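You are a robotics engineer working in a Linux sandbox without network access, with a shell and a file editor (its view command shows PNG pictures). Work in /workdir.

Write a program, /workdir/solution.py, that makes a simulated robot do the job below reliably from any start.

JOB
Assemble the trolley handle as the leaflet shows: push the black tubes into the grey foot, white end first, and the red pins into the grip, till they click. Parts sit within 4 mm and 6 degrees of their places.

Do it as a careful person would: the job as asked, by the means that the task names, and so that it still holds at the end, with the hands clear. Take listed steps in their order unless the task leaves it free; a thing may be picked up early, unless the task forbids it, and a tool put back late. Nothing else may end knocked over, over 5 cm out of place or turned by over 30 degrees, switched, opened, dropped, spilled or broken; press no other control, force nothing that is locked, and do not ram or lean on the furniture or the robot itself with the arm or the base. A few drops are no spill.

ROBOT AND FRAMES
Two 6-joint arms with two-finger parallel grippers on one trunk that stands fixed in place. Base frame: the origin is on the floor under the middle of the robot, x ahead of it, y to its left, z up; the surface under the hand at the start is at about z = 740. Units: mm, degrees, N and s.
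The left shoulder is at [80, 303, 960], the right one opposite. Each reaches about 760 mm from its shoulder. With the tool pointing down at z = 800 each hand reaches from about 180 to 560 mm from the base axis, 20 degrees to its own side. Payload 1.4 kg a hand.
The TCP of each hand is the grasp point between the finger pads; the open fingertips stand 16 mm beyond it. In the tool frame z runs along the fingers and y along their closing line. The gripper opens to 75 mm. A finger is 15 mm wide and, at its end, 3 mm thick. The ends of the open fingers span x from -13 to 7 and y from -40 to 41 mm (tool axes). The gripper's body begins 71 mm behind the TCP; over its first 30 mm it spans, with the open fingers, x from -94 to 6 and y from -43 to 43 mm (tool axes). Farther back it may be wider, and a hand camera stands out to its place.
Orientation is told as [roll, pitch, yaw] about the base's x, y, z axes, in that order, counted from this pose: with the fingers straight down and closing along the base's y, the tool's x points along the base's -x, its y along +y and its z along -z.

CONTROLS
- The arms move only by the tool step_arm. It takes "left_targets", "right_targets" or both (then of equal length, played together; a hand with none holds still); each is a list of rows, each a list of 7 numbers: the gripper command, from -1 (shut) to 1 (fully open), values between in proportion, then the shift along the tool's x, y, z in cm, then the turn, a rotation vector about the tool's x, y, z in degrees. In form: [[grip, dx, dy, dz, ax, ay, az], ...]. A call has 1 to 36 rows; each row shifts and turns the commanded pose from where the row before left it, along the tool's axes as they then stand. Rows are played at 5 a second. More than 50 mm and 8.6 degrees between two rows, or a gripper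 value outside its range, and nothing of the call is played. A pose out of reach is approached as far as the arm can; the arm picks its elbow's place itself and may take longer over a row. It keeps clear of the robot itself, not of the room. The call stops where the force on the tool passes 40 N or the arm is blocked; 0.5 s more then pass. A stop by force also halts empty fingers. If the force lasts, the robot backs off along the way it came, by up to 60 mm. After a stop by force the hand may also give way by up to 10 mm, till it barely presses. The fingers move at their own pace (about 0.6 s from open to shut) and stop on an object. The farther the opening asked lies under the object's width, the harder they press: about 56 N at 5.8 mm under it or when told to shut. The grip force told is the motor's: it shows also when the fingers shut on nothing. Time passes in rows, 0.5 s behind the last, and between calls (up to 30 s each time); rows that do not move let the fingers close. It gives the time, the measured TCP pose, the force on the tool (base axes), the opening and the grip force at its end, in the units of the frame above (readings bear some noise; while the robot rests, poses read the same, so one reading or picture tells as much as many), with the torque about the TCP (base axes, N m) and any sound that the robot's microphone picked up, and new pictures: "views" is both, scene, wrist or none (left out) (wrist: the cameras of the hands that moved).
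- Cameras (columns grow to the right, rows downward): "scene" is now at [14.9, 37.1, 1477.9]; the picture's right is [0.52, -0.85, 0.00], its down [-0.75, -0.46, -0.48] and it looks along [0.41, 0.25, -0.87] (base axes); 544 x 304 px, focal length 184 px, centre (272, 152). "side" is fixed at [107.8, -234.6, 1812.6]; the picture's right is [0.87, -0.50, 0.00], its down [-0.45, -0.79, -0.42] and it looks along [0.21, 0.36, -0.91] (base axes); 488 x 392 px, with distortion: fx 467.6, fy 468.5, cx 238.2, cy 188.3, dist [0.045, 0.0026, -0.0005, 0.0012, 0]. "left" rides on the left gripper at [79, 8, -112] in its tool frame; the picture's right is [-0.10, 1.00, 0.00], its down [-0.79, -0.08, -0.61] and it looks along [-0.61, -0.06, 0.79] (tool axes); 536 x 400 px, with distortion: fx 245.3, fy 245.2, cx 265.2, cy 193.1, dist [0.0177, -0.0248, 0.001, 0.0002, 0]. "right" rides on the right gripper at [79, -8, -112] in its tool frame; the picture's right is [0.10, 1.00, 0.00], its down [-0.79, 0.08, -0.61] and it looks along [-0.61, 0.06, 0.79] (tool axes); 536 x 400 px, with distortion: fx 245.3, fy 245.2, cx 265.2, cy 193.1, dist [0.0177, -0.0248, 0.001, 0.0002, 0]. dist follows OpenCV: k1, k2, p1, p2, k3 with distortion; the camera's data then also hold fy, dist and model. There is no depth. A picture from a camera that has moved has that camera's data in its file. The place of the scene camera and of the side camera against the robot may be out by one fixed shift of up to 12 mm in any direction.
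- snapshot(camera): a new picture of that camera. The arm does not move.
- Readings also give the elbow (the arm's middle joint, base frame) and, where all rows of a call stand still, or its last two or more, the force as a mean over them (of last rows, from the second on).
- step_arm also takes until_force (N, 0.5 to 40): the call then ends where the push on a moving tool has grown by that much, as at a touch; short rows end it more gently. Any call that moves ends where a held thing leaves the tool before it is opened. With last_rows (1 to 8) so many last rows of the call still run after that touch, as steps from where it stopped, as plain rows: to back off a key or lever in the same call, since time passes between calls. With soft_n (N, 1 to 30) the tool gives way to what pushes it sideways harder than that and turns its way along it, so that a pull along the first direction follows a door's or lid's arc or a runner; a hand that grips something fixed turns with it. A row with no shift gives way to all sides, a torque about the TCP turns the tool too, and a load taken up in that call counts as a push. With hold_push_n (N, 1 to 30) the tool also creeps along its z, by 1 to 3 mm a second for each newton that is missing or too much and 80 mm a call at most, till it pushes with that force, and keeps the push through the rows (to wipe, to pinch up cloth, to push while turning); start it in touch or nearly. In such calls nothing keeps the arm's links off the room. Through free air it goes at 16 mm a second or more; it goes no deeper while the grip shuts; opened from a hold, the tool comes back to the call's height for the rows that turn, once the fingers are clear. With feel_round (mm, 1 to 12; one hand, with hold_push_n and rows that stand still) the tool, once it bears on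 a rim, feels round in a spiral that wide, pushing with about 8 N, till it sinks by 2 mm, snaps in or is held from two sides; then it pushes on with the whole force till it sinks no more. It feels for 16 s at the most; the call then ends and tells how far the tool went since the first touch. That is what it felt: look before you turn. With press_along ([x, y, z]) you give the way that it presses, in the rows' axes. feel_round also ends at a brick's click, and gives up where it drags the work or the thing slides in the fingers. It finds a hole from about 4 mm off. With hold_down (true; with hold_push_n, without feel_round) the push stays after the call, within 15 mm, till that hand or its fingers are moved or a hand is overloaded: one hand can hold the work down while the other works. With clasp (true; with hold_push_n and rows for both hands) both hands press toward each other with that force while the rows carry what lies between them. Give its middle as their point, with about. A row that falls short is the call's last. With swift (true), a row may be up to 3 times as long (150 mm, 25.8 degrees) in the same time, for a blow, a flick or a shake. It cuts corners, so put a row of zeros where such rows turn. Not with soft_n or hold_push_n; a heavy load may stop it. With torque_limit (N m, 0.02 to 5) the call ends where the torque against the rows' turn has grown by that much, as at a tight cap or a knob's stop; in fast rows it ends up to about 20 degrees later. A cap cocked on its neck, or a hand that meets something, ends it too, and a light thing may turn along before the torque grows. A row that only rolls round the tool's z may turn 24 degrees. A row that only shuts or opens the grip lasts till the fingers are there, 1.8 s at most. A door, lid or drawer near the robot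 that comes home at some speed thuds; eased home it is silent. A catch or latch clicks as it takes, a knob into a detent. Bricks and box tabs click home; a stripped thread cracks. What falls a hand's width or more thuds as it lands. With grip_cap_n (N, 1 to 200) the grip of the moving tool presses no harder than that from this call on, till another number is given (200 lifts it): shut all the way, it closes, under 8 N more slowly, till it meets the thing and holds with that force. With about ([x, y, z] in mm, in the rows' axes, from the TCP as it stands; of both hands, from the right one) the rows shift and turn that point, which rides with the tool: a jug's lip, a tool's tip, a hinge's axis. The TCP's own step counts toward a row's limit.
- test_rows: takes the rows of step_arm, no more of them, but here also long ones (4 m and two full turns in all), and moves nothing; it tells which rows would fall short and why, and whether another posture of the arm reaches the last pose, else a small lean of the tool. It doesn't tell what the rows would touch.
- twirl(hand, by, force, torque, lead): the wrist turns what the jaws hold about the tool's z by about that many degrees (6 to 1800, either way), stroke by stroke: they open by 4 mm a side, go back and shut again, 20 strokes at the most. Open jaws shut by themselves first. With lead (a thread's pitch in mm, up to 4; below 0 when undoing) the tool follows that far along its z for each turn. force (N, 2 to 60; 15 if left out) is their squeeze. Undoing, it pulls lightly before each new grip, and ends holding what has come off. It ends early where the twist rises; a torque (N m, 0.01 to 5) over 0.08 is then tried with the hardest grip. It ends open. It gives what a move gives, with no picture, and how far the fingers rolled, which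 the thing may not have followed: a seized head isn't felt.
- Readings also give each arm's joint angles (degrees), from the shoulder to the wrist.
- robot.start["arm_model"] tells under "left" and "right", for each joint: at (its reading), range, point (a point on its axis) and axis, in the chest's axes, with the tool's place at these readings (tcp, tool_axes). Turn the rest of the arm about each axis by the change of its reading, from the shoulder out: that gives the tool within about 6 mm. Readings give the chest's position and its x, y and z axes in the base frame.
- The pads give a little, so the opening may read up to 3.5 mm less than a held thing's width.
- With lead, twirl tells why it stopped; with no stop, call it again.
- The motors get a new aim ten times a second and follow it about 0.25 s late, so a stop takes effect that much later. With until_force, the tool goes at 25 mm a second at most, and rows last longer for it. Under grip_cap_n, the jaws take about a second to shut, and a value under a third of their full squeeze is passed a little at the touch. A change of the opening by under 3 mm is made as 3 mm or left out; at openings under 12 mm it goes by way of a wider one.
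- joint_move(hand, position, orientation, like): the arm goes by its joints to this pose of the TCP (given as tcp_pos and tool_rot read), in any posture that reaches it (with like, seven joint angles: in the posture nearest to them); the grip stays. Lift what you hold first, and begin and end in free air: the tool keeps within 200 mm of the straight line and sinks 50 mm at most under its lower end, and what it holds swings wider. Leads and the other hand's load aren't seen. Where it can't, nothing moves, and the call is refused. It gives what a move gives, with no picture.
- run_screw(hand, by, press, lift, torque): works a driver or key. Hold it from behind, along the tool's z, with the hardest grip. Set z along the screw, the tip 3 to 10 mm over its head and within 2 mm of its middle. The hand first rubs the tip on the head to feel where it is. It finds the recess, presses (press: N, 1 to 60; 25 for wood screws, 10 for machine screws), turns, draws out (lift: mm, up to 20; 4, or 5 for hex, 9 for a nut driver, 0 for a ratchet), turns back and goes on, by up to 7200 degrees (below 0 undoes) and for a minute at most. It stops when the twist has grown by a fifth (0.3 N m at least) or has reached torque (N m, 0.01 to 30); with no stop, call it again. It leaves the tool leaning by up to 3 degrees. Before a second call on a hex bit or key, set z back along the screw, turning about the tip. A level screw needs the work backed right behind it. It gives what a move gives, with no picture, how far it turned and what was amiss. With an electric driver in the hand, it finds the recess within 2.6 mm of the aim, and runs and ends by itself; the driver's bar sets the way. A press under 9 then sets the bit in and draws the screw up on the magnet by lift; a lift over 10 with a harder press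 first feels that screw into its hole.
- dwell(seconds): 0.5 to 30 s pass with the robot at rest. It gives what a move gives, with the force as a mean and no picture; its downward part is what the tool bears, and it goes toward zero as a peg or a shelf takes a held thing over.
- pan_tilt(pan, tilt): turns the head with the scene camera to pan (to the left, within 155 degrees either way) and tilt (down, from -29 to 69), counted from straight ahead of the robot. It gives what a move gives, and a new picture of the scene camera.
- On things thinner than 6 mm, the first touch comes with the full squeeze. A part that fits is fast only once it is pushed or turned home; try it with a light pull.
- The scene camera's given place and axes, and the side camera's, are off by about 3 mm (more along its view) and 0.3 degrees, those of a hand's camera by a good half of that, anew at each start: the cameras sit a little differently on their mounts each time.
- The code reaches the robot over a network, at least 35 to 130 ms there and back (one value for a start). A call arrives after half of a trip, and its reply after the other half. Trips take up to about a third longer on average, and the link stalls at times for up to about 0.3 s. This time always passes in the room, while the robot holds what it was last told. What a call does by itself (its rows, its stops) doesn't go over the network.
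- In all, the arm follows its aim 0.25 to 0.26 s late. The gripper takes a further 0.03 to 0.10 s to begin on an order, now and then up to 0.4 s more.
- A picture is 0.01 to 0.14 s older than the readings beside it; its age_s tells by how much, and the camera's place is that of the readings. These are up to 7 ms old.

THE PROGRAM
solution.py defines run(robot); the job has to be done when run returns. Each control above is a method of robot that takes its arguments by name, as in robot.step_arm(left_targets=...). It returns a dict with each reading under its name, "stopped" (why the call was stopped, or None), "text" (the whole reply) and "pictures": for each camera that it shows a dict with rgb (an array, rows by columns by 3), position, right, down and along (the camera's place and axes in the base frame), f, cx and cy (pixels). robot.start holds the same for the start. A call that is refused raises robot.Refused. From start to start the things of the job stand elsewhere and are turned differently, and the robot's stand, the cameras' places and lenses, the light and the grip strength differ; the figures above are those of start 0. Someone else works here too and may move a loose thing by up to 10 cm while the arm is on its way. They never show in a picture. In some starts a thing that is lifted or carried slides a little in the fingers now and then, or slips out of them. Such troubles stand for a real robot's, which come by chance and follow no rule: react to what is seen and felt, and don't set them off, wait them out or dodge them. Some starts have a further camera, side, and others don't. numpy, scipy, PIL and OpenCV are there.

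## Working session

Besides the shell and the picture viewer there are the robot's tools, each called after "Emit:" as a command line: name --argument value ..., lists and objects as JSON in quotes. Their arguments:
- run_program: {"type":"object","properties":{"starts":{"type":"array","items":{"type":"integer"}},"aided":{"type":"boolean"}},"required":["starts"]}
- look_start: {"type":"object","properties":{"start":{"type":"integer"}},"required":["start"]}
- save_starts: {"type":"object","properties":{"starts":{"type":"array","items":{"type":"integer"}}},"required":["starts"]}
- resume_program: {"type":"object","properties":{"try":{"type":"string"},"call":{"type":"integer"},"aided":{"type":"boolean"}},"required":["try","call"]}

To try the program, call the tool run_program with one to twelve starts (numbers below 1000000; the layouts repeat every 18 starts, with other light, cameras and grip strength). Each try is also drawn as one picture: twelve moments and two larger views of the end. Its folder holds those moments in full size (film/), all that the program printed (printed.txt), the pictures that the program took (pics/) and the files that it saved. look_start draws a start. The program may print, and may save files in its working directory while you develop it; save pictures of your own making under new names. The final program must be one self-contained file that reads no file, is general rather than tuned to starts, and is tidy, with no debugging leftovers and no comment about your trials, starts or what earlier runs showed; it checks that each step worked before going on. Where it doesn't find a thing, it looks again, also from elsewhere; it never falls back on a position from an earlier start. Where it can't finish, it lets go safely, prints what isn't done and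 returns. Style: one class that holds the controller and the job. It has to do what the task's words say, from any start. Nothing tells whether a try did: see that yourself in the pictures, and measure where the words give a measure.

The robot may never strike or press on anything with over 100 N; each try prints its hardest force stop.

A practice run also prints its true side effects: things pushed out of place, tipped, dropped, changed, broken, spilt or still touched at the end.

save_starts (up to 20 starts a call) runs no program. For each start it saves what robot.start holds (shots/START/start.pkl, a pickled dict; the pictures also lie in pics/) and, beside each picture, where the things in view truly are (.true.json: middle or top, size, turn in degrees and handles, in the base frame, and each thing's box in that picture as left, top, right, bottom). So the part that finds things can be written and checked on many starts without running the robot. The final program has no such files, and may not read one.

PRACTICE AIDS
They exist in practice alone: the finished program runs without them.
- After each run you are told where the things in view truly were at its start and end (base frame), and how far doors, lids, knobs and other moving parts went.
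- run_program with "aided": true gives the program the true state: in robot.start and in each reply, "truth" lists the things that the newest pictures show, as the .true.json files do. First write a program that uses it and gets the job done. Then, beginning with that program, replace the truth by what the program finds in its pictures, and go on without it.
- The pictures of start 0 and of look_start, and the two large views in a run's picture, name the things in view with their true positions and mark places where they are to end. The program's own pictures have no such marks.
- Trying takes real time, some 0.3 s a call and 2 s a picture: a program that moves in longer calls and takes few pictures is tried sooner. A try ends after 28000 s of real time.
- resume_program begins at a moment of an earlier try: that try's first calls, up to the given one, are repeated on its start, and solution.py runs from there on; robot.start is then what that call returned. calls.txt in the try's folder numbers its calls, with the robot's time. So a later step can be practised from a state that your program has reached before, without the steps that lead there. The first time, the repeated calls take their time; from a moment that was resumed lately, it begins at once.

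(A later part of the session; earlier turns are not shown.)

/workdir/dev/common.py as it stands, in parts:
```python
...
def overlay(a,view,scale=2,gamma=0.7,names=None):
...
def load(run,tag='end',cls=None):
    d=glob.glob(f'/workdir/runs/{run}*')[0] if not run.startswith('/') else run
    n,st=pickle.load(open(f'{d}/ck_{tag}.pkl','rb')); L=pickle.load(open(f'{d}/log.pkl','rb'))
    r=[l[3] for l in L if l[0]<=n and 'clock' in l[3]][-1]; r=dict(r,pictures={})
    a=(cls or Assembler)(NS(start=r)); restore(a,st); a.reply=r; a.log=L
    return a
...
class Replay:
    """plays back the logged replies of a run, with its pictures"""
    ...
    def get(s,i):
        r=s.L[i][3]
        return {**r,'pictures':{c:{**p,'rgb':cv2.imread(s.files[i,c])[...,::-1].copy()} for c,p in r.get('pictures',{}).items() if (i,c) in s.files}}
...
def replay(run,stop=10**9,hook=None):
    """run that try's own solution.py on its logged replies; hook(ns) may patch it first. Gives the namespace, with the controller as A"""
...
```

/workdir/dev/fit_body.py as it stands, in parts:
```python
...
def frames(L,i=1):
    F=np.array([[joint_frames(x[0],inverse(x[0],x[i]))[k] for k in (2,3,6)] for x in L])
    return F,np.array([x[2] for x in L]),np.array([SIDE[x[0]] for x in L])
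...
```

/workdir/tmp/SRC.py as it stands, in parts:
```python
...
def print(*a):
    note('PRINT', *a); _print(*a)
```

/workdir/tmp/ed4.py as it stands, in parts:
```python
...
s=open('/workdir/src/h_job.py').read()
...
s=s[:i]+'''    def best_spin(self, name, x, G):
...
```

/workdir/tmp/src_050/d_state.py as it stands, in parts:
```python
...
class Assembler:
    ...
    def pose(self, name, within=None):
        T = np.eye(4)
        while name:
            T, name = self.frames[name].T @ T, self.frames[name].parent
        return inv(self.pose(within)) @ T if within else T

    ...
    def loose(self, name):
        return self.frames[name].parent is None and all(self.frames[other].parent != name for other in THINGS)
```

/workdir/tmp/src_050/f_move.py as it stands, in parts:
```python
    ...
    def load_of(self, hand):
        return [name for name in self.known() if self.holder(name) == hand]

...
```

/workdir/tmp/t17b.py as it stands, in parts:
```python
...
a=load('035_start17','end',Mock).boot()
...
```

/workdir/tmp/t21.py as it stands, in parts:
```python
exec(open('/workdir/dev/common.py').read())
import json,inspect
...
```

```bash
cd /workdir && ls runs/050_start231/pics | grep png | awk -F_ '{print $1"_"$2}' | sort -n | awk -F_ '$1>=0' | tr '\n' ' ' | cut -c1-3000; echo; cat dev/sheet.py; python3 - <<'E'
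exec(open('dev/common.py').read())
R=Replay('050_start231')
for i,l in enumerate(R.L):
    if 940<=l[0]<=1030 and l[3].get('pictures'):
        print(l[0],l[1],round(l[3].get('clock',0)),[ (c,R.files.get((i,c),'').split('/')[-1]) for c in l[3]['pictures']])
E
```

```text
000_left.png 000_right.png 000_scene.png 000_side.png 006_scene.png 011_left.png 015_left.png 019_left.png 022_left.png 026_left.png 035_right.png 039_right.png 042_right.png 047_right.png 050_right.png 089_left.png 091_left.png 097_left.png 101_left.png 109_left.png 112_left.png 115_left.png 125_left.png 129_left.png 131_left.png 136_left.png 139_left.png 146_left.png 179_right.png 182_right.png 189_right.png 193_scene.png 196_right.png 200_right.png 202_right.png 206_right.png 210_right.png 216_right.png 223_right.png 227_right.png 240_left.png 248_right.png 254_right.png 258_right.png 262_right.png 272_right.png 282_right.png 288_right.png 301_left.png 306_right.png 313_right.png 315_right.png 319_right.png 322_right.png 325_left.png 328_left.png 333_left.png 333_right.png 339_left.png 339_right.png 344_left.png 344_right.png 350_left.png 350_right.png 357_left.png 357_right.png 366_right.png 369_right.png 372_right.png 385_left.png 387_left.png 392_left.png 395_left.png 401_left.png 407_right.png 409_right.png 414_right.png 417_right.png 420_left.png 422_left.png 428_left.png 428_right.png 434_left.png 434_right.png 438_left.png 438_right.png 442_left.png 442_right.png 451_right.png 453_right.png 455_right.png 468_left.png 470_left.png 474_left.png 477_left.png 483_left.png 489_right.png 491_right.png 496_right.png 499_right.png 502_left.png 504_left.png 512_left.png 512_right.png 518_left.png 518_right.png 523_left.png 523_right.png 527_left.png 527_right.png 532_left.png 532_right.png 534_left.png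 534_right.png 540_left.png 540_right.png 547_left.png 547_right.png 550_left.png 550_right.png 552_left.png 552_right.png 558_left.png 558_right.png 564_left.png 564_right.png 568_left.png 568_right.png 577_left.png 577_right.png 579_left.png 579_right.png 582_left.png 582_right.png 585_left.png 585_right.png 587_left.png 587_right.png 591_left.png 591_right.png 595_left.png 595_right.png 608_right.png 613_right.png 615_right.png 620_right.png 623_right.png 630_right.png 636_right.png 638_right.png 643_right.png 646_right.png 649_left.png 651_left.png 656_left.png 656_right.png 663_left.png 663_right.png 667_left.png 667_right.png 671_left.png 671_right.png 679_right.png 681_right.png 698_right.png 703_right.png 705_right.png 711_right.png 714_right.png 718_left.png 720_left.png 725_left.png 725_right.png 731_left.png 731_right.png 737_left.png 737_right.png 743_left.png 743_right.png 751_left.png 751_right.png 760_right.png 762_right.png 781_right.png 790_right.png 792_right.png 796_right.png 799_right.png 802_left.png 804_left.png 811_left.png 811_right.png 817_left.png 817_right.png 819_left.png 819_right.png 821_left.png 821_right.png 825_left.png 825_right.png 838_right.png 843_right.png 845_right.png 849_right.png 852_right.png 858_right.png 861_right.png 863_right.png 867_right.png 870_right.png 879_right.png 883_right.png 885_right.png 889_right.png 893_right.png 898_left.png 899_left.png 899_right.png 905_left.png 905_right.png 911_left.p

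import sys,cv2,numpy as np,glob,os
# usage: sheet.py out cols scale [rot] files...
out=sys.argv[1];cols=int(sys.argv[2]);sc=float(sys.argv[3]);fs=sys.argv[4:]
crop=None
if fs[0].startswith('crop='): crop=[int(v) for v in fs[0][5:].split(',')];fs=fs[1:]
ims=[]
for f in fs:
    i=cv2.imread(f)
    if crop: i=i[crop[1]:crop[3],crop[0]:crop[2]]
    g=float(os.environ.get('G',1))
    if g!=1: i=(255*(i/255.)**g).astype(np.uint8)
    if os.environ.get('ROT'): i=i[::-1,::-1]
    i=cv2.resize(i,None,fx=sc,fy=sc,interpolation=cv2.INTER_CUBIC if sc>1 else cv2.INTER_AREA)
    cv2.putText(i,os.path.basename(f)[:-4] if not os.environ.get('FULL') else f[-40:],(3,14),0,0.5,(0,255,255),1)
    ims.append(i)
H=max(i.shape[0] for i in ims);W=max(i.shape[1] for i in ims)
def pad(i):
    o=np.zeros((H,W,3),np.uint8);o[:i.shape[0],:i.shape[1]]=i;return o
ims=[pad(i) for i in ims]
while len(ims)%cols: ims.append(np.zeros((H,W,3),np.uint8))
cv2.imwrite(out,np.vstack([np.hstack(ims[r:r+cols]) for r in range(0,len(ims),cols)]))
940 step_arm 1455 [('right', '1003_right.png'), ('left', '1003_left.png')]
942 step_arm 1458 [('right', '1005_right.png'), ('left', '1005_left.png')]
949 step_arm 1477 [('right', '1013_right.png'), ('left', '1013_left.png')]
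958 step_arm 1491 [('right', '1022_right.png'), ('left', '1022_left.png')]
960 step_arm 1496 [('right', '1024_right.png'), ('left', '1024_left.png')]
966 step_arm 1504 [('right', '1030_right.png'), ('left', '1030_left.png')]
972 step_arm 1511 [('right', '1036_right.png'), ('left', '1036_left.png')]
975 step_arm 1515 [('right', '1039_right.png'), ('left', '1039_left.png')]
979 step_arm 1524 [('right', '1043_right.png'), ('left', '1043_left.png')]
988 step_arm 1542 [('right', '1052_right.png')]
990 step_arm 1546 [('right', '1055_right.png')]
992 step_arm 1548 [('right', '1057_right.png')]
996 step_arm 1556 [('right', '1061_right.png')]
1003 step_arm 1570 [('left', '1068_left.png')]
1007 step_arm 1576 [('left', '1072_left.png')]
1016 step_arm 1604 [('left', '1081_left.png')]
1019 step_arm 1612 [('right', '1084_right.png')]
1025 step_arm 1624 [('left', '1090_left.png')]
1028 step_arm 1628 [('left', '1094_left.png')]
```

```bash
cd /workdir/runs/050_start231/pics && ROT=1 G=0.7 python3 /workdir/dev/sheet.py /workdir/tmp/s.png 3 1 1013_left.png 1022_left.png 1039_left.png 1043_left.png 1043_right.png 1052_right.png 1057_right.png 1061_right.png 1068_left.png 1081_left.png 1084_right.png 1090_left.png
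```

```text
(no output)
```

View /workdir/tmp/s.png

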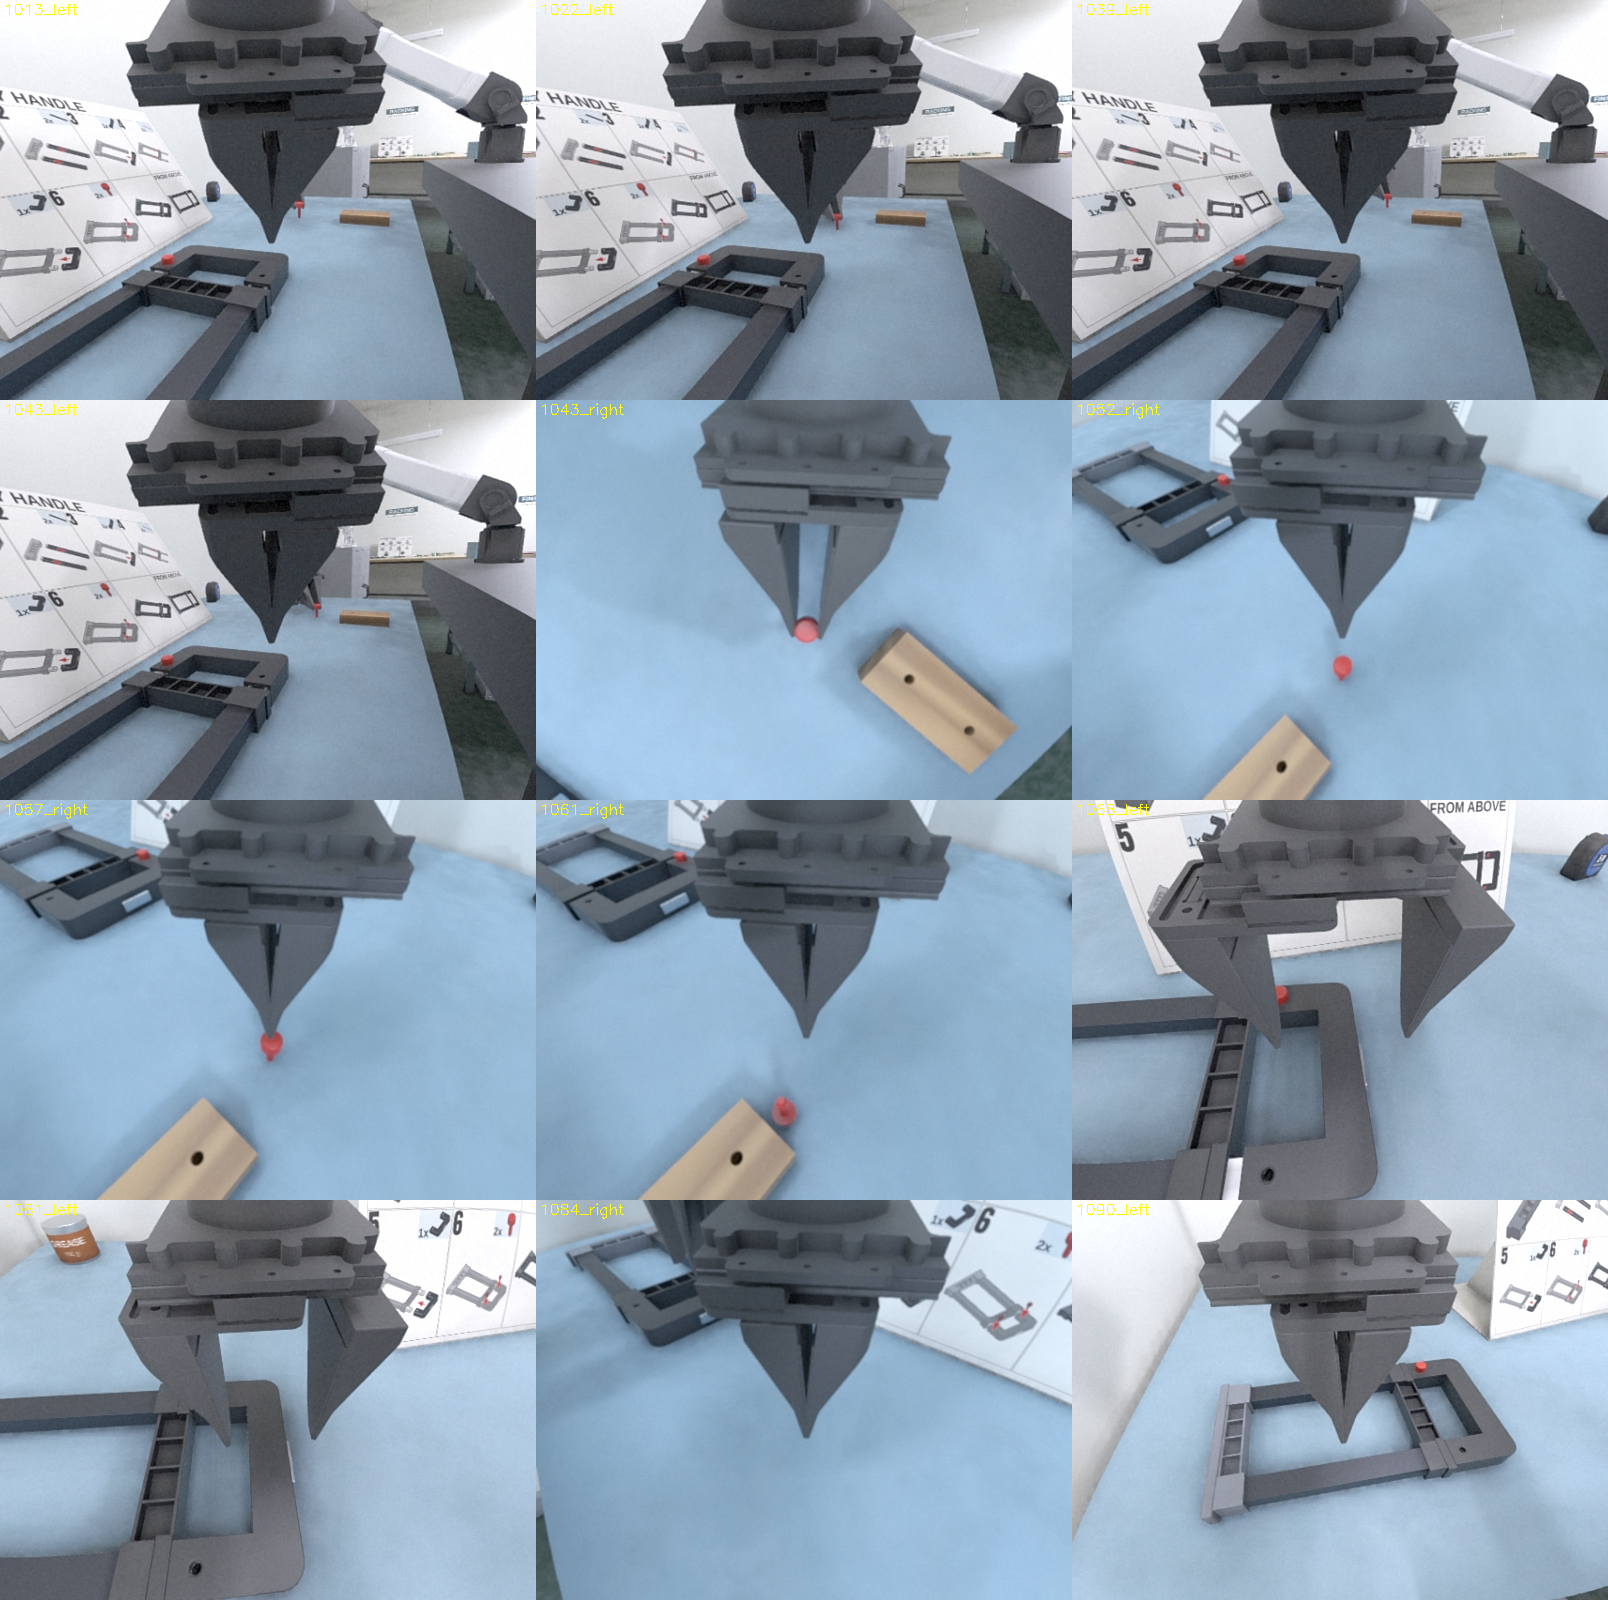

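```bash
cd /workdir && cat src/e_see.py
```

```text
    # ---- seeing

    def robot_solids(self, own=None):
        """The robot and tall fixtures as (solids, pose, margin); the arm that carries the camera is not in its view."""
        solids = [(faces_of([BASE_PLATE] + [solid for solid in self.fixtures or [] if own and np.ptp(solid[:, 2]) > 200]), np.eye(4), 10.0)]
        for hand in HANDS:
            arm = self.frames[hand]
            solids.append((faces_of(finger_solids(arm.width) + PALM), self.pose(hand), 1.5 if hand == own else 3.0))
            if hand != own:
                solids.append((faces_of(arm_solids(hand, arm.true_q)), self.pose(hand + ' base') @ inv(arm_base(hand)), 5.0))
        return solids

    def prepare(self, camera_name):
        view = make_view(self.reply['pictures'][camera_name])
        view.hand = camera_name if camera_name in HANDS else None
        view.robot, view.clock = self.robot_solids(view.hand), self.reply['clock']
        back = inv(self.camera(view))
        view.covered = np.zeros(view.rgb.shape[:2], np.uint8)
        for body, T, _ in view.robot:
            paint(view, body.solids, back @ T, view.covered)
        patch = prism(outline_of(cv2.findNonZero(self.table)), 0) if self.table.any() else block((280, 560), (-300, 200), [TABLE])
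        read_colours(view, (paint(view, [patch], back) > 0) & (view.covered == 0))
        self.views[camera_name] = view
        return view

    def camera(self, view):
        return self.pose(view.hand + ' eye') if view.hand else view.pose

    def painted(self, view, names):
        canvas, back = view.covered.copy(), inv(self.camera(view))
        for name in names:
            paint(view, self.frames[name].shape.bulk.solids, back @ self.pose(name), canvas)
        return canvas

    def in_the_way(self, view, but=()):
        back = inv(self.camera(view))
        things = [(self.frames[name].shape.bulk, self.pose(name), 0.7) for name in self.known() if name not in but]
        return [(body, back @ T, margin) for body, T, margin in view.robot + things]

    def align_camera(self, view, names):
        """Lay several things on the picture as one, where each alone could be taken for its neighbour."""
        eye, clouds = view.hand + ' eye', []
        anchor = min(names, key=lambda name: np.linalg.norm(self.pose(name, eye)[:3, 3]))
        T = self.pose(anchor, eye)
        for name in names:
            edges = visible_edges(view, self.frames[name].shape, self.pose(name, eye), self.in_the_way(view, [name]))
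            if edges is not None:
                clouds.append((apply(self.pose(name, anchor), edges.point), edges.normal, edges.border, edges.length))
        if not clouds:
            return
        edges = NS(**dict(zip(('point', 'normal', 'border', 'length'), map(np.concatenate, zip(*clouds)))))
        across = np.einsum('nk,nkj->nj', edges.normal, pixel_rates(view, T, edges.point))
        spread = self.spread(anchor, eye) + 0.01 * np.eye(6)
        if edges.length.sum() > 150 and np.einsum('ni,ij,nj->n', across, spread, across).mean() > 9:
            twist = search_pose(view, self.shapes['foot'], T, edges, 1.5 * spread)
            information = across.T @ (across * edges.length[:, None]) / edges.length.sum() / 3
            self.fuse(self.rates(anchor, eye), information, information @ twist)

    def fit(self, view, name, T=None, doubt=np.zeros(6)):
        eye = view.hand + ' eye'
        spread = 2 * self.spread(name, eye) + np.diag(np.square([0.1, 0.1, 0.1, 0.03, 0.03, 0.03]) + np.square(doubt))
        clutter = grown(self.painted(view, [other for other in self.known() if other != name]), 2)
        T = self.pose(name, eye) if T is None else T
        return fit_pose(view, self.frames[name].shape, T, spread, self.in_the_way(view, [name]), clutter)

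    def measure(self, view, name):
        """Fit one thing to a hand's picture and take the result in. Tells whether it agreed, or None where too little shows."""
        thing, fit = self.frames[name], self.fit(view, name)
        if fit is None or fit.seen < (25 if thing.shape.colour == 'red' else 70):
            return None
        if fit.agreement < 0.6 or self.loose(name) and (fit.agreement < 0.8 or fit.ends < max(0.25, 1 - fit.support)):
            thing.missed = view.clock
            return False
        floor = np.diag(np.square([0.2, 0.2, 0.2, 0.1, 0.2, 0.1]))
        soften = np.linalg.inv(4 * np.eye(6) + fit.information @ floor)
        self.fuse(self.rates(name, view.hand + ' eye'), soften @ fit.information, soften @ fit.pull)
        thing.seen = view.clock
        if thing.parent is None:
            self.check_facing(view, name, fit)
        return True

    def check_facing(self, view, name, fit):
        """Weigh whether a nearly symmetric part lies as thought or turned end for end."""
        thing = self.frames[name]
        T = self.pose(name, view.hand + ' eye') if view.hand else inv(view.pose) @ self.pose(name)
        if kind_of(name) == 'outer':
            for end in (1, -1):
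                pixels = project(view, apply(T, block([0], end * np.arange(96, 128.0), [8.5])))
                shown = lookup((view.covered == 0).astype(np.float32), pixels) > 0.9
                white = (shown & (lookup(view.light, pixels) > 0.12) & (lookup(view.warmth, pixels) > 0.5)).any()
                thing.facing += end * (1.5 if white else -0.8 * shown.all()) * (2 if view.hand else 1)
        elif not self.loose(name):
            thing.facing = 2 * self.pose(name)[:3, 1] @ self.site[:3, 1]
        elif kind_of(name) in ('foot', 'bezel') and fit and fit.length > 350 and thing.facing < 6:
            rival = self.fit(view, name, T @ turn('z', 180), [1, 2, 0, 0, 0, 0.5])
            thing.facing += (fit.support - rival.support) * fit.length / 30 if rival else 0
        if thing.facing < -1:
            self.lay(name, self.pose(name) @ turn('z', 180), 6, 2)
            thing.facing = -thing.facing
        thing.facing = min(thing.facing, 6)

    def study(self, hand, first=()):
        """Take in all that the newest picture of a hand shows."""
        view = self.prepare(hand)
        eye = hand + ' eye'
        near = sorted((np.linalg.norm(self.pose(name, eye)[:3, 3]), name) for name in self.known())
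        near = [name for distance, name in near if distance < 520 and name not in first]
        groups = {}
        for name in list(first) + near:
            if kind_of(name) != 'pin':
                groups.setdefault(None if self.loose(name) else self.root(name), []).append(name)
        for names in groups.values():
            if len(names) > 1:
                self.align_camera(view, names)
        for name in sorted(list(first) + near, key=lambda name: kind_of(name) == 'pin'):
            if self.frames[name].dropped and self.doubtful([name]) and self.refind(view, name):
                continue
            if self.measure(view, name) is False and self.frames[name].parent is None:
                self.refind(view, name)
        return view

    def usable(self, view, names):
        """The pixels in which the named things are to be sought: on the table, and not explained by anything else."""
        back = inv(self.camera(view))
        off_table = paint(view, [prism(outline_of(cv2.findNonZero(self.table)), 0)], back) == 0
        others = [name for name in self.known() if self.root(name) not in names and self.frames[name].seen >= self.frames[name].missed]
        return grown(off_table | self.painted(view, others), 4 if view.hand else 1) == 0

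    def refind(self, view, name):
        """Seek a thing anywhere in a hand's picture; keep its old pose unless the new one is borne out."""
        thing = self.frames[name]
        before = thing.T, self.P.copy(), thing.facing
        found = [T for score, T in find_shape(view, self.camera(view), thing.shape, self.usable(view, [name]))[:2] if score >= 0.5]
        for T, propped in product(found, (True, False) if thing.dropped else (False,)):
            if thing.T is not None and len(thing.shape.boxes) == 1 and T[:3, 1] @ thing.T[:3, 1] < 0:
                T = T @ turn('z', 180)
            self.lay(name, T, 4, 10 if thing.shape.colour == 'red' else 2)
            thing.facing = 0.0
            if (not propped or self.prop(name)) and self.measure(view, name):
                return True
            thing.T, self.P, thing.facing = before[0], before[1].copy(), before[2]
        return False

    def note_mat(self, view):
        """Add what a picture shows of the mat to the known extent of the table."""
        bare = (view.mat > 0.8) & (np.abs(view.warmth) < 0.3) & (view.covered == 0)
        bare = top_view(view, self.camera(view), cv2.erode(bare.astype(np.uint8), np.ones((3, 3))), 0) > 0.9
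        if view.hand:
            bare &= np.linalg.norm(GRID - self.camera(view)[:2, 3], axis=2) < 350
        bare = cv2.morphologyEx(bare.astype(np.uint8), cv2.MORPH_OPEN, np.ones((7, 7)))
        _, labels, stats, _ = cv2.connectedComponentsWithStats(grown(self.mat | bare, 10))
        self.mat = (self.mat | bare) & (labels == 1 + stats[1:, cv2.CC_STAT_AREA].argmax())
        self.table = cv2.fillConvexPoly(np.zeros_like(self.mat), cv2.convexHull(cv2.findNonZero(self.mat)), 1)
        self.note_walls()

    def read_scene(self, names):
        """Set the named things where the head's picture shows them."""
        view = self.prepare('scene')
        self.note_mat(view)
        usable, found = self.usable(view, names), []
        for kind in {kind_of(name) for name in names}:
            least = 0.2 if kind == 'pin' else 0.52
            found += [(score, kind, T) for score, T in find_shape(view, view.pose, self.shapes[kind], usable) if score > least]
        taken, names = np.zeros_like(self.table), list(names)
        for _, kind, T in sorted(found, key=lambda item: -item[0]):
            area = footprint(self.shapes[kind], T, np.zeros_like(taken))
            name = next((name for name in names if kind_of(name) == kind), None)
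            if name and (area & taken).sum() < 0.2 * area.sum():
                names.remove(name)
                taken |= area
                self.lay(name, T, 6, 12 if kind == 'pin' else 2)
                self.frames[name].facing, self.frames[name].seen, self.frames[name].missed = 0.0, -1.0, -1.0
                self.check_facing(view, name, None)
        if self.fixtures is None:
            self.note_fixtures(view)
        self.note_gaps()

    def note_fixtures(self, view):
        """Whatever else stands on the table, as upright prisms round what it hides of the mat."""
        self.surveyed = top_view(view, view.pose, grown(view.covered, 3) == 0, 0) > 0.9
        strange = top_view(view, view.pose, (view.mat < 0.3) & (grown(self.painted(view, self.known()), 3) == 0), 0) > 0.9
        strange = strange & cv2.erode(self.table, np.ones((5, 5)))
        self.fixtures = [prism(outline, 270 if large else 70) for outline, large in patches(strange)]

    def note_gaps(self):
        """Ground that has never shown as bare mat, away from the parts, may have a small thing standing on it."""
        taken = np.zeros_like(self.table)
        for name in self.known():
            if not self.holder(name):
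                footprint(self.frames[name].shape, self.pose(name), taken)
        self.suspect &= 1 - (self.mat | grown(taken, 14))
        self.gaps = [prism(outline, 70) for outline, large in patches(self.suspect & self.table) if not large]

    def note_walls(self):
        """The bench stands in a corner: walls rise behind its far and left edges, and furniture adjoins its right one."""
        middle, size, yaw = cv2.minAreaRect(outline_of(cv2.findNonZero(self.table)).astype(np.float32))
        yaw += 90 * (size[0] > size[1])
        bench = flat(*middle, TABLE, yaw + 180 * (turn('z', yaw)[:2, 0] @ middle < 0))
        depth, width = min(size) / 2, max(size) / 2
        self.walls = [apply(bench, block(*box)) for box in (((depth, depth + 200), (-1500, 1500), (0, 800)),
                                                            ((-1500, 1500), (width, width + 200), (0, 800)),
                                                            ((-depth, depth), (-width - 200, -width), (0, 100)))]
```

```bash
cd /workdir && cat > tmp/r231.py <<'E'
exec(open('dev/common.py').read())
def hook(ns):
    A=ns['Assembler']; st=A.study; R=ns['R']
    def study(a,hand,*k,**kw):
        b=a.pose('foot') if a.frames['foot'].T is not None else None
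        v=st(a,hand,*k,**kw)
        if R.n>=860:
            T=a.pose('foot'); f=a.frames['foot']
            print(R.n,hand,k[:1] and k[0][-1:],T[:3,3].round(0),round(ns['yaw_of'](T),1),'seen',[n for n in ns['PARTS'] if a.frames[n].seen==v.clock],'missed',[n for n in ns['PARTS'] if a.frames[n].missed==v.clock])
        return v
    A.study=study
ns=replay('050_start231',945,hook)
E
python3 tmp/r231.py 2>&1 | grep -v '^\[\|^shove\|^press\|^CK\|^review\|^site' | cut -c1-250 | tail -50
```

```text
Trouble: stopped in row 7 (left hand): the held thing left the tool; the commanded pose is now the measured one
Trouble: the inner 1 has moved
Trouble: stopped in row 6 (right hand): the held thing left the tool; the commanded pose is now the measured one
Trouble: stopped in row 6 (right hand): the held thing left the tool; the commanded pose is now the measured one
Trouble: no way to stand the pin 1 in its hole
865 right ['pin 1'] [394. 326. 753.] 5.3 seen ['foot', 'outer 2', 'bezel', 'grip', 'pin 1'] missed []
865 left ['pin 1'] [394. 326. 753.] 5.3 seen ['foot', 'outer 1', 'outer 2', 'bezel', 'grip', 'pin 1'] missed []
867 right ['pin 1'] [394. 326. 753.] 5.4 seen ['foot', 'outer 2', 'bezel', 'grip', 'pin 1'] missed []
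867 left ['pin 1'] [394. 326. 753.] 5.5 seen ['foot', 'outer 1', 'outer 2', 'bezel', 'grip', 'pin 1'] missed []
877 right ['pin 1'] [394. 326. 753.] 5.5 seen ['outer 1', 'bezel', 'grip', 'pin 1'] missed []
883 right ['pin 1'] [394. 326. 753.] 5.5 seen ['outer 1', 'bezel', 'grip', 'pin 1'] missed []
889 right ['pin 1'] [394. 326. 753.] 5.5 seen ['outer 1', 'bezel', 'grip', 'pin 1'] missed []
896 right ['pin 2'] [394. 326. 753.] 5.5 seen ['pin 2'] missed []
898 right ['pin 2'] [394. 326. 753.] 5.5 seen ['pin 2'] missed []
902 right ['pin 2'] [394. 326. 753.] 5.5 seen ['pin 2'] missed []
905 right ['pin 2'] [394. 326. 753.] 5.5 seen ['grip', 'pin 1', 'pin 2'] missed []
911 right ['pin 2'] [394. 326. 753.] 5.5 seen ['grip', 'pin 1', 'pin 2'] missed []
914 right ['pin 2'] [394. 326. 753.] 5.5 seen ['grip', 'pin 1', 'pin 2'] missed []
916 right ['pin 2'] [394. 326. 753.] 5.5 seen ['grip', 'pin 1', 'pin 2'] missed []
925 right ['pin 2'] [394. 326. 753.] 5.5 seen ['grip', 'pin 1', 'pin 2'] missed []
928 right ['pin 2'] [394. 325. 753.] 5.5 seen ['foot', 'outer 1', 'outer 2', 'bezel', 'grip', 'pin 1', 'pin 2'] missed []
933 left ['pin 2'] [394. 325. 753.] 5.5 seen ['outer 1', 'outer 2', 'bezel', 'grip', 'pin 1', 'pin 2'] missed []
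934 right ['pin 2'] [394. 325. 753.] 5.5 seen ['foot', 'outer 1', 'outer 2', 'bezel', 'grip', 'pin 1', 'pin 2'] missed []
934 left ['pin 2'] [394. 325. 753.] 5.5 seen ['foot', 'outer 1', 'outer 2', 'bezel', 'grip', 'pin 1', 'pin 2'] missed []
940 right ['pin 2'] [394. 325. 753.] 5.5 seen ['foot', 'outer 1', 'outer 2', 'bezel', 'grip', 'pin 1', 'pin 2'] missed []
940 left ['pin 2'] [394. 325. 753.] 5.5 seen ['foot', 'outer 1', 'outer 2', 'bezel', 'grip', 'pin 1', 'pin 2'] missed []
942 right ['pin 2'] [421. 101. 753.] 5.6 seen ['foot', 'outer 1', 'pin 2'] missed ['foot']
942 left ['pin 2'] [419. 105. 753.] 7.4 seen ['foot', 'outer 1', 'pin 2'] missed ['foot', 'outer 1', 'outer 2']
```

```bash
cd /workdir && cat src/d_state.py
```

```text
# ---------------------------------------------------------------- the controller and the job

PARTS = ('foot', 'outer 1', 'outer 2', 'bezel', 'inner 1', 'inner 2', 'grip', 'pin 1', 'pin 2')
THINGS = PARTS + ('block',)
ROW_UNITS = np.array([10, 10, 10, 1, 1, 1])
JOINT_FRICTION = np.array([0.17, 0.2, 0.33, 0.23, 0.32, 0.24])
FRICTION_BY_LOAD = np.array([0, 0.057, 0, 0, 0, 0])
DROOP_BY_LOAD = np.array([0, 0.014, 0, 0, 0, 0])
MOST_BIAS = np.array([0.3, 0.6, 0.8, 0.6, 0.4, 0.4])
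JOINT_SAG = np.array([0.0, -0.35, 0.6, 0.0, 0.0, 0.0])
JOINT_GIVE = np.array([0.05, 0.06, 0.06, 0.6, 0.5, 0.5])
JOINT_PLAY = np.array([0.06, 0.06, 0.06, 0.12, 0.12, 0.12])
FREE = 1e3
HOVER = 60.0
NEAR_BODY = 335.0
NARROW = 50.0
PARKED = dict(left=(260, 470, 950, 25, 10), right=(225, -545, 960, -42, 20))
WEIGHT = 0.7
HOLD_DOWN = 16.0
TRIES = 10

# Where a part can be gripped: x, y, the jaws' turn in the part's frame, and the width between the pads.
PLACES = dict(foot=[(x, 2.85, 0, 34.3) for x in (0, -15, 15, -30, 30)] + [(x, 0, 0, 40) for x in (-SOCKET, SOCKET)],
              bezel=[(x, -2.25, 0, 25.5) for x in (0, -15, 15, -30, 30)] + [(x, 0, 0, 30) for x in (-SOCKET, SOCKET)],
              grip=[(0, -25.6, 0, 32.8)] + [(x, 10, 90, 30.8) for x in (-SOCKET, SOCKET)],
              outer=[(0, y, 90, 26) for y in range(-90, 91, 30)],
              inner=[(0, y, 90, 21) for y in range(-120, 121, 30)],
              pin=[(0, -10.75, 90, 15), (0, 0, 0, 31)])

# How far the hand may lean over a tube's flank to keep clear of the trunk, and how a pin lies once it has tipped onto its nose.
LEANS = dict(outer=(0, 8, -8, 16, -16, 22, -22), inner=(0, 8, -8, 15, -15))
TIPPED = shift(0, -6, -7.5) @ turn('x', -13.7) @ shift(0, 6, 7.5)

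# Where a part has a flat top to put the fingertips on.
TOPS = dict.fromkeys(('foot', 'bezel', 'grip'), [(-SOCKET, 0), (SOCKET, 0)])
TOPS.update(outer=[(0, y) for y in (-95, 0, 95)], inner=[(0, y) for y in (-105, 0, 105)], pin=[])

# For each kind of part: the y of its seat in the foot's frame, and how far it slides from the first touch to there.
SEATS = dict(outer=(-107.2, 27.8), bezel=(-218.1, 19.1), inner=(-137.2, 230.9), grip=(-282.2, 29.0), pin=(-257.7, 22.5))
STEPS = (('outer', -SOCKET), ('outer', SOCKET), ('bezel', 0), ('inner', -SOCKET), ('inner', SOCKET),
         ('grip', 0), ('pin', SOCKET), ('pin', -SOCKET))


class Trouble(Exception):
    """A step did not come out as planned."""


def friction(load):
    """How far each joint trails its command under a load, in degrees."""
    return JOINT_FRICTION + FRICTION_BY_LOAD * np.abs(load)


def pin_seat(x, gap, spin):
    """A pin that stands in the grip's frame, a gap over its place."""
    return flat(x, 24.5, 6 + gap, spin) @ turn('x', -90)


def kind_of(name):
    return name.split()[0]


class Assembler:
    """Keeps one estimate of both arms' errors and of every part's pose, and builds the handle with it."""

    def __init__(self, robot):
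        self.robot = robot
        self.reply = robot.start
        self.shapes = part_shapes()
        self.frames, self.P = {}, np.zeros((0, 0))
        self.command = {hand: read_pose(robot.start, hand) for hand in HANDS}
        self.grip = dict.fromkeys(HANDS, 1.0)
        self.views = {}
        self.mat = self.table = self.surveyed = np.zeros(GRID.shape[:2], np.uint8)
        self.suspect = (GRID[..., 0] > 235).astype(np.uint8)
        self.walls, self.gaps, self.failed_grasps = [], [], []
        self.fixtures, self.site, self.snapped, self.troubled = None, None, False, False
        self.finger_skin = skin(finger_solids(0.1), 6)
        self.arm_skin = [(k, skin([solid], 22)) for k, solid in LOWER_ARM + [(6, solid) for solid in PALM]]
        for hand in HANDS:
            self.add_frame(hand + ' base', None, arm_base(hand) @ from_twist([7, 0, -1, 0, -0.9, 0]), [11, 7, 4, 0.3, 0.4, 0.3])
            arm = self.add_frame(hand, hand + ' base', np.eye(4), np.r_[0.5, 0.5, 0.5, 3, 2, 3, 0.5 * JOINT_GIVE, JOINT_PLAY])
            arm.errors, arm.q = np.r_[JOINT_SAG, JOINT_GIVE, np.zeros(6)], inverse(hand, self.command[hand])
            arm.aim, arm.heading, arm.bias, arm.burden, arm.adrift = arm.q, np.zeros(6), np.zeros(6), None, False
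            self.add_frame(hand + ' eye', hand, None, [1.5, 1.5, 1.5, 0.25, 0.25, 0.25])
        for name in THINGS:
            thing = self.add_frame(name, None, None, np.zeros(6))
            thing.shape, thing.seen, thing.missed, thing.facing = self.shapes[kind_of(name)], -1.0, -1.0, 0.0
            thing.line, thing.spin, thing.stiff, thing.home, thing.dropped = None, 0.0, 0.0, False, False
        self.take(robot.start)

    # ---- the estimate: a tree of frames with one covariance over all their errors

    def add_frame(self, name, parent, T, sigma):
        size, count = len(self.P), len(sigma)
        self.P = np.pad(self.P, (0, count))
        self.P[size:, size:] = np.diag(np.square(sigma))
        self.frames[name] = NS(parent=parent, T=T, slot=np.arange(size, size + count), rates=np.eye(6))
        return self.frames[name]

    def pose(self, name, within=None):
        T = np.eye(4)
        while name:
            T, name = self.frames[name].T @ T, self.frames[name].parent
        return inv(self.pose(within)) @ T if within else T

    def rates(self, name, within=None):
        """How the frame's own twist, as seen from another frame, depends on all errors."""
        J, T, link = np.zeros((6, len(self.P))), np.eye(4), name
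        while link:
            frame = self.frames[link]
            J[:, frame.slot] = adjoint(inv(T)) @ frame.rates
            T, link = frame.T @ T, frame.parent
        return J - adjoint(self.pose(within, name)) @ self.rates(within) if within else J

    def spread(self, name, within=None):
        J = self.rates(name, within)
        return J @ self.P @ J.T

    def fuse(self, J, information, pull):
        gain = self.P @ J.T @ np.linalg.inv(np.eye(len(J)) + information @ J @ self.P @ J.T)
        step = gain @ pull
        self.P = self.P - gain @ information @ J @ self.P
        self.P = (self.P + self.P.T) / 2
        for name, frame in self.frames.items():
            if name in HANDS:
                frame.errors = frame.errors + step[frame.slot]
                self.pose_arm(name)
            elif frame.T is not None:
                frame.T = frame.T @ from_twist(step[frame.slot])

    def constrain(self, name, within, T, sigma):
        information = np.diag(1 / np.square(sigma, dtype=float))
        self.fuse(self.rates(name, within), information, information @ to_twist(inv(self.pose(name, within)) @ T))

    def loosen(self, name, sigma, about=np.eye(4)):
        slot, J = self.frames[name].slot, adjoint(about)
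        self.P[np.ix_(slot, slot)] += J @ np.diag(np.square(sigma)) @ J.T

    def slacken(self, name, slide, pivot):
        """Allow for a held part's sliding and pivoting between the pads."""
        self.loosen(name, [slide, 0.1, slide, 0.1, pivot, 0.1], inv(self.frames[name].T) @ shift(0, 0, 10))

    def attach(self, name, parent):
        """Let a thing ride with another frame from now on."""
        frame, change = self.frames[name], np.eye(len(self.P))
        change[frame.slot] = self.rates(name, parent)
        frame.T, frame.parent = self.pose(name, parent), parent
        self.P = change @ self.P @ change.T

    def put(self, name, parent, T, sigma):
        """Forget where a thing was and set it anew."""
        frame = self.frames[name]
        frame.T, frame.parent = T, parent
        self.P[frame.slot] = self.P[:, frame.slot] = 0
        self.loosen(name, sigma)

    def mount(self, name, T, sigma):
        """Set a part in the work: a pin rides with the grip, any other part with the foot."""
        parent = 'grip' if kind_of(name) == 'pin' else 'foot'
        self.put(name, parent, inv(self.pose(parent)) @ T, sigma)

    def lay(self, name, T, shift_sigma, turn_sigma):
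        """Set a thing on the table. A pin may lie on its head alone or tipped onto its nose."""
        T = flat(T[0, 3], T[1, 3], TABLE + self.frames[name].shape.rest, yaw_of(T))
        self.put(name, None, T, [shift_sigma, shift_sigma, 0.15, 0.1, 0.2, turn_sigma])
        if kind_of(name) == 'pin':
            self.loosen(name, [0, 0, 0.2, 7, 0, 0], shift(0, -9, 0))

    def prop(self, name):
        """Let a part that has been laid across others rest on top of them, with its middle as low as can be. Tells whether it does."""
        thing = self.frames[name]
        points, floor = thing.shape.skin, np.zeros(len(thing.shape.skin))
        for other in set(self.known()) - {name}:
            over = distance_to(self.frames[other].shape.bulk, apply(self.pose(name, other), points) * (1, 1, 0)) < -2
            floor = np.maximum(floor, over * (self.pose(other)[2, 3] + self.frames[other].shape.rest - TABLE))
        if floor.any():
            underside = np.c_[np.ones(len(floor)), points[:, 1], -points[:, 0]]
            rise, *slopes = linprog([1, 0, 0], -underside, -floor, bounds=[(0, None), (-0.3, 0.3), (-0.2, 0.2)]).x
            thing.T = thing.T @ from_twist([0, 0, rise, *np.degrees(slopes), 0])
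            self.loosen(name, [6, 6, 3, 1.5, 4, 2])
        return floor.any()

    def pose_arm(self, hand):
        arm = self.frames[hand]
        offset, give, play = arm.errors.reshape(3, 6)
        arm.true_q = arm.q + offset + give * arm.load + play
        frames = joint_frames(hand, arm.true_q)
        J, back = jacobian(hand, frames), frames[-1][:3, :3].T
        J = np.vstack([np.radians(back @ J[:3]), back @ J[3:]])
        arm.T, arm.rates = inv(arm_base(hand)) @ frames[-1], np.hstack([J, J * arm.load, J])

    def take(self, reply):
        """Bring the estimate up to a reply of the robot."""
        self.reply = reply
        for hand in HANDS:
            arm, read = self.frames[hand], read_pose(reply, hand)
            q = inverse(hand, read)
            kept = np.exp(-np.linalg.norm(q - arm.q) / 20)
            play = arm.slot[12:]
            arm.errors[12:] *= kept
            self.P[play] *= kept
            self.P[:, play] *= kept
            self.P[play, play] += (1 - kept ** 2) * JOINT_PLAY ** 2
            arm.q, arm.lead, arm.width = q, inverse(hand, self.command[hand]) - q, reply[hand + '_gripper_width']
            weight = own_weight(hand, joint_frames(hand, q))
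            band = friction(weight) + 0.15
            arm.load = weight - JOINT_SPRING * (arm.lead - np.clip(arm.lead, -band, band))
            self.pose_arm(hand)
            if self.frames[hand + ' eye'].T is None and hand in reply['pictures']:
                self.frames[hand + ' eye'].T = inv(read) @ make_view(reply['pictures'][hand]).pose

    def known(self):
        return [name for name in THINGS if self.frames[self.root(name)].T is not None]

    def root(self, name):
        while self.frames[name].parent in THINGS:
            name = self.frames[name].parent
        return name

    def members(self, name):
        return [other for other in self.known() if self.root(other) == self.root(name)]

    def holder(self, name):
        return self.frames[self.root(name)].parent

    def loose(self, name):
        return self.frames[name].parent is None and all(self.frames[other].parent != name for other in THINGS)
```

```bash
cd /workdir && cat > tmp/r231b.py <<'E'
exec(open('dev/common.py').read())
ims=[]
def hook(ns):
    A=ns['Assembler']; me=A.measure; R=ns['R']
    def measure(a,view,name):
        if R.n in(940,942) and view.hand=='right' and name in('foot',):
            fit=a.fit(view,name)
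            print(R.n,name,a.pose(name)[:3,3].round(0),fit and {k:round(float(v),2) for k,v in vars(fit).items() if np.ndim(v)==0})
            ims.append(overlay(a,view,1.5))
        return me(a,view,name)
    A.measure=measure
ns=replay('050_start231',942,hook)
cv2.imwrite('tmp/s.png',np.hstack(ims[-2:]))
E
python3 tmp/r231b.py 2>&1 | grep -v '^\[\|^shove\|^press\|^CK\|^review\|^site' | cut -c1-250 | tail -5
```

```text
Trouble: stopped in row 6 (right hand): the held thing left the tool; the commanded pose is now the measured one
Trouble: no way to stand the pin 1 in its hole
940 foot [394. 325. 753.] {'seen': 76.21, 'length': 346.45, 'ends': 1.0, 'agreement': 0.97, 'support': 0.18}
942 foot [394. 325. 753.] {'seen': 76.12, 'length': 305.59, 'ends': 1.0, 'agreement': 0.32, 'support': 0.08}
942 foot [415. 108. 753.] {'seen': 522.69, 'length': 1804.6, 'ends': 1.0, 'agreement': 0.67, 'support': 0.41}
```

View /workdir/tmp/s.png

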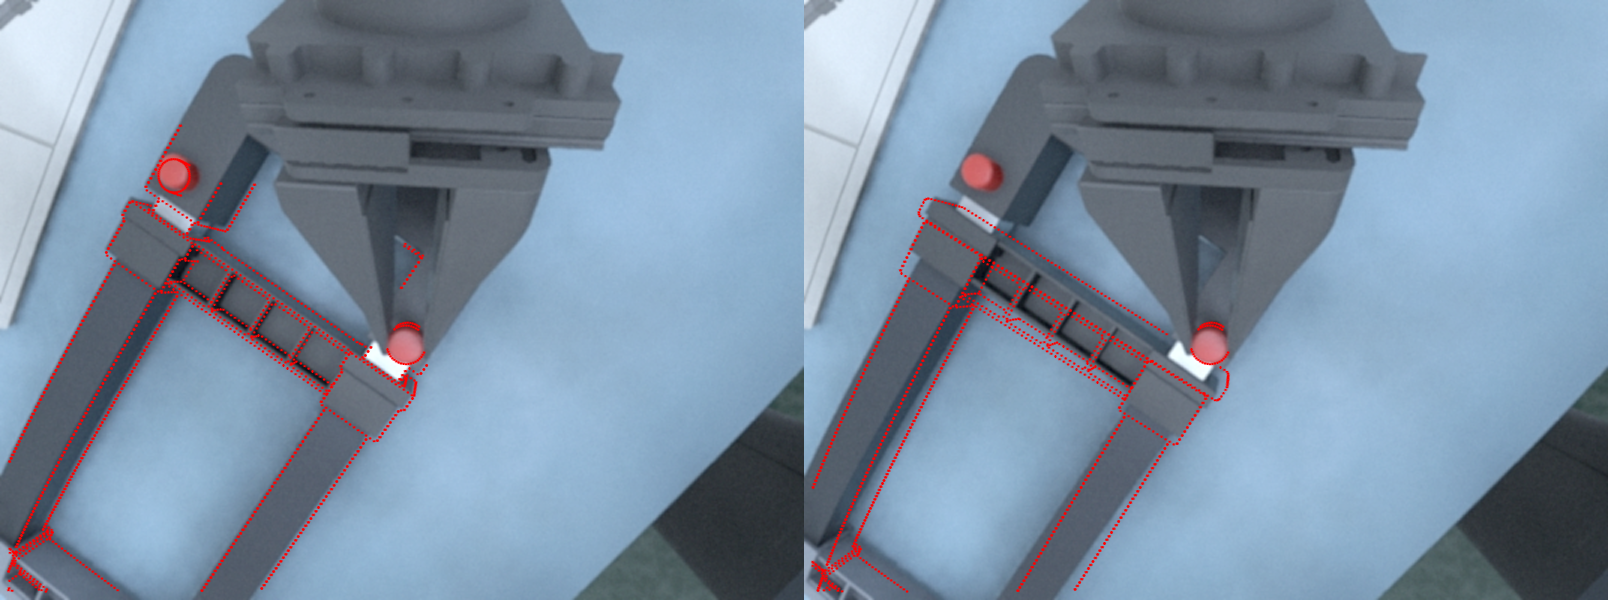

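```bash
cd /workdir && cat > dev/fitstats.py <<'E'
exec(open('/workdir/dev/common.py').read())
import traceback,io,contextlib
for run in sys.argv[1:]:
    rec=[]
    def hook(ns):
        A=ns['Assembler']; me=A.measure; ft=A.fit; R=ns['R']; last={}
        def fit(a,view,name,*k):
            f=ft(a,view,name,*k)
            if not k: last['f']=f
            return f
        def measure(a,view,name):
            th=a.frames[name]; was=(th.seen,th.missed,a.loose(name),th.parent)
            r=me(a,view,name); f=last['f']
            st=[s.name for s in traceback.extract_stack()]
            rec.append(dict(n=R.n,clock=view.clock,hand=view.hand,name=name,res=r,was=was,fit=f and {k:float(v) for k,v in vars(f).items() if np.ndim(v)==0},stack=st[st.index('attempt'):] if 'attempt' in st else st,held={h:a.load_of(h)[:1] for h in ('left','right')}))
            return r
        A.measure=measure; A.fit=fit
    with contextlib.redirect_stdout(io.StringIO()):
        replay(run,10**9,hook)
    pickle.dump(rec,open(f'/workdir/tmp/fits_{run}.pkl','wb')); print(run,len(rec),rec[-1]['n'],flush=True)
E
nohup python3 dev/fitstats.py 050_start224 050_start225 050_start227 050_start228 050_start229 050_start230 050_start232 050_start233 050_start234 050_start235 > tmp/fitstats.txt 2>&1 &
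cut -c1-200 runs/050_start226/notes.txt | head -120
```

```text
[0 0s] survey
[0 0s] overview
[33 65s] search
[33 65s] overview
CK survey call 50 t 97.1
[50 97s] put_aside inner 1
[104 111s] shift_part left inner 1
[104 111s] grasp left inner 1
[123 141s] release left
[131 148s] shift_part left foot
[131 148s] grasp left foot
[145 172s] release left
site [390. 150. 753.] 5.0
CK foot call 149 t 177.1
[149 177s] join outer 2 -65.0
[149 177s] fetch outer 2
[163 177s] set_free outer 2
[163 177s] drag outer 2
[163 177s] put_aside inner 2
[163 177s] put_aside outer 1
[208 206s] shift_part left outer 1
[208 206s] grasp left outer 1
[224 231s] release left
[270 251s] shift_part left outer 2
[270 251s] grasp left outer 2
PRINT Trouble: no way to take the outer 2
   at Trouble attempt:2069 > fit_next:2091 > join:2037 > enter:1991 > fetch:1782 > relocate:1608 > shift_part:1529 > grasp:1431
[271 251s] recover
[271 251s] search
[271 251s] join outer 2 -65.0
[271 251s] fetch outer 2
[345 251s] set_free outer 2
[345 251s] drag outer 2
[345 251s] put_aside inner 2
[345 251s] put_aside inner 1
[390 251s] shift_part right inner 1
[390 251s] grasp right inner 1
[405 310s] release right
[485 325s] set_free outer 2
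[485 325s] drag outer 2
[485 325s] put_aside inner 2
[485 325s] put_aside bezel
[486 325s] shift_part left bezel
[486 325s] grasp left bezel
[500 368s] release left
[579 377s] set_free outer 2
[579 377s] drag outer 2
[579 377s] put_aside inner 2
PRINT Trouble: cannot get the outer 2 into the right hand
   at Trouble attempt:2069 > fit_next:2091 > join:2037 > enter:1991 > fetch:1785
[579 377s] recover
[579 377s] search
[583 405s] join outer 2 -65.0
[583 405s] fetch outer 2
[627 419s] shift_part left outer 2
[627 419s] grasp left outer 2
PRINT Trouble: no way to take the outer 2
   at Trouble attempt:2069 > fit_next:2091 > join:2037 > enter:1991 > fetch:1782 > relocate:1608 > shift_part:1529 > grasp:1431
[628 419s] recover
[628 419s] search
[628 419s] join outer 2 -65.0
[628 419s] fetch outer 2
[704 419s] set_free outer 2
[704 419s] drag outer 2
[704 419s] put_aside inner 2
PRINT Trouble: cannot get the outer 2 into the right hand
   at Trouble attempt:2069 > fit_next:2091 > join:2037 > enter:1991 > fetch:1785
[704 419s] recover
[704 419s] search
[708 450s] join outer 2 -65.0
[708 450s] fetch outer 2
[751 463s] shift_part left outer 2
[751 463s] grasp left outer 2
PRINT Trouble: no way to take the outer 2
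   at Trouble attempt:2069 > fit_next:2091 > join:2037 > enter:1991 > fetch:1782 > relocate:1608 > shift_part:1529 > grasp:1431
[752 463s] recover
[752 463s] search
[752 463s] join outer 2 -65.0
[752 463s] fetch outer 2
[828 463s] set_free outer 2
[828 463s] drag outer 2
[828 463s] put_aside inner 2
PRINT Trouble: cannot get the outer 2 into the right hand
   at Trouble attempt:2069 > fit_next:2091 > join:2037 > enter:1991 > fetch:1785
[828 463s] recover
[828 463s] search
[832 493s] join outer 2 -65.0
[832 493s] fetch outer 2
[909 497s] set_free outer 2
[909 497s] drag outer 2
[909 497s] put_aside inner 2
PRINT Trouble: cannot get the outer 2 into the right hand
   at Trouble attempt:2069 > fit_next:2091 > join:2037 > enter:1991 > fetch:1785
[909 497s] recover
[909 497s] search
[913 524s] join outer 2 -65.0
[913 524s] fetch outer 2
[956 537s] shift_part left outer 2
[956 537s] grasp left outer 2
PRINT Trouble: no way to take the outer 2
   at Trouble attempt:2069 > fit_next:2091 > join:2037 > enter:1991 > fetch:1782 > relocate:1608 > shift_part:1529 > grasp:1431
[957 537s] recover
[957 537s] search
[957 537s] join outer 2 -65.0
[957 537s] fetch outer 2
[1033 537s] set_free outer 2
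[1033 537s] drag outer 2
[1033 537s] put_aside inner 2
PRINT Trouble: cannot get the outer 2 into the right hand
   at Trouble attempt:2069 > fit_next:2091 > join:2037 > enter:1991 > fetch:1785
[1033 537s] recover
[1033 537s] search
[1037 568s] join outer 2 -65.0
[1037 568s] fetch outer 2
[1114 573s] set_free outer 2
[1114 573s] drag outer 2
[1114 573s] put_aside inner 2
PRINT Trouble: cannot get the outer 2 into the right hand
   at Trouble attempt:2069 > fit_next:2091 > join:2037 > enter:1991 > fetch:1785
PRINT EXC Trouble('gave up') drive:2170 > body:2212 > must:2201
```

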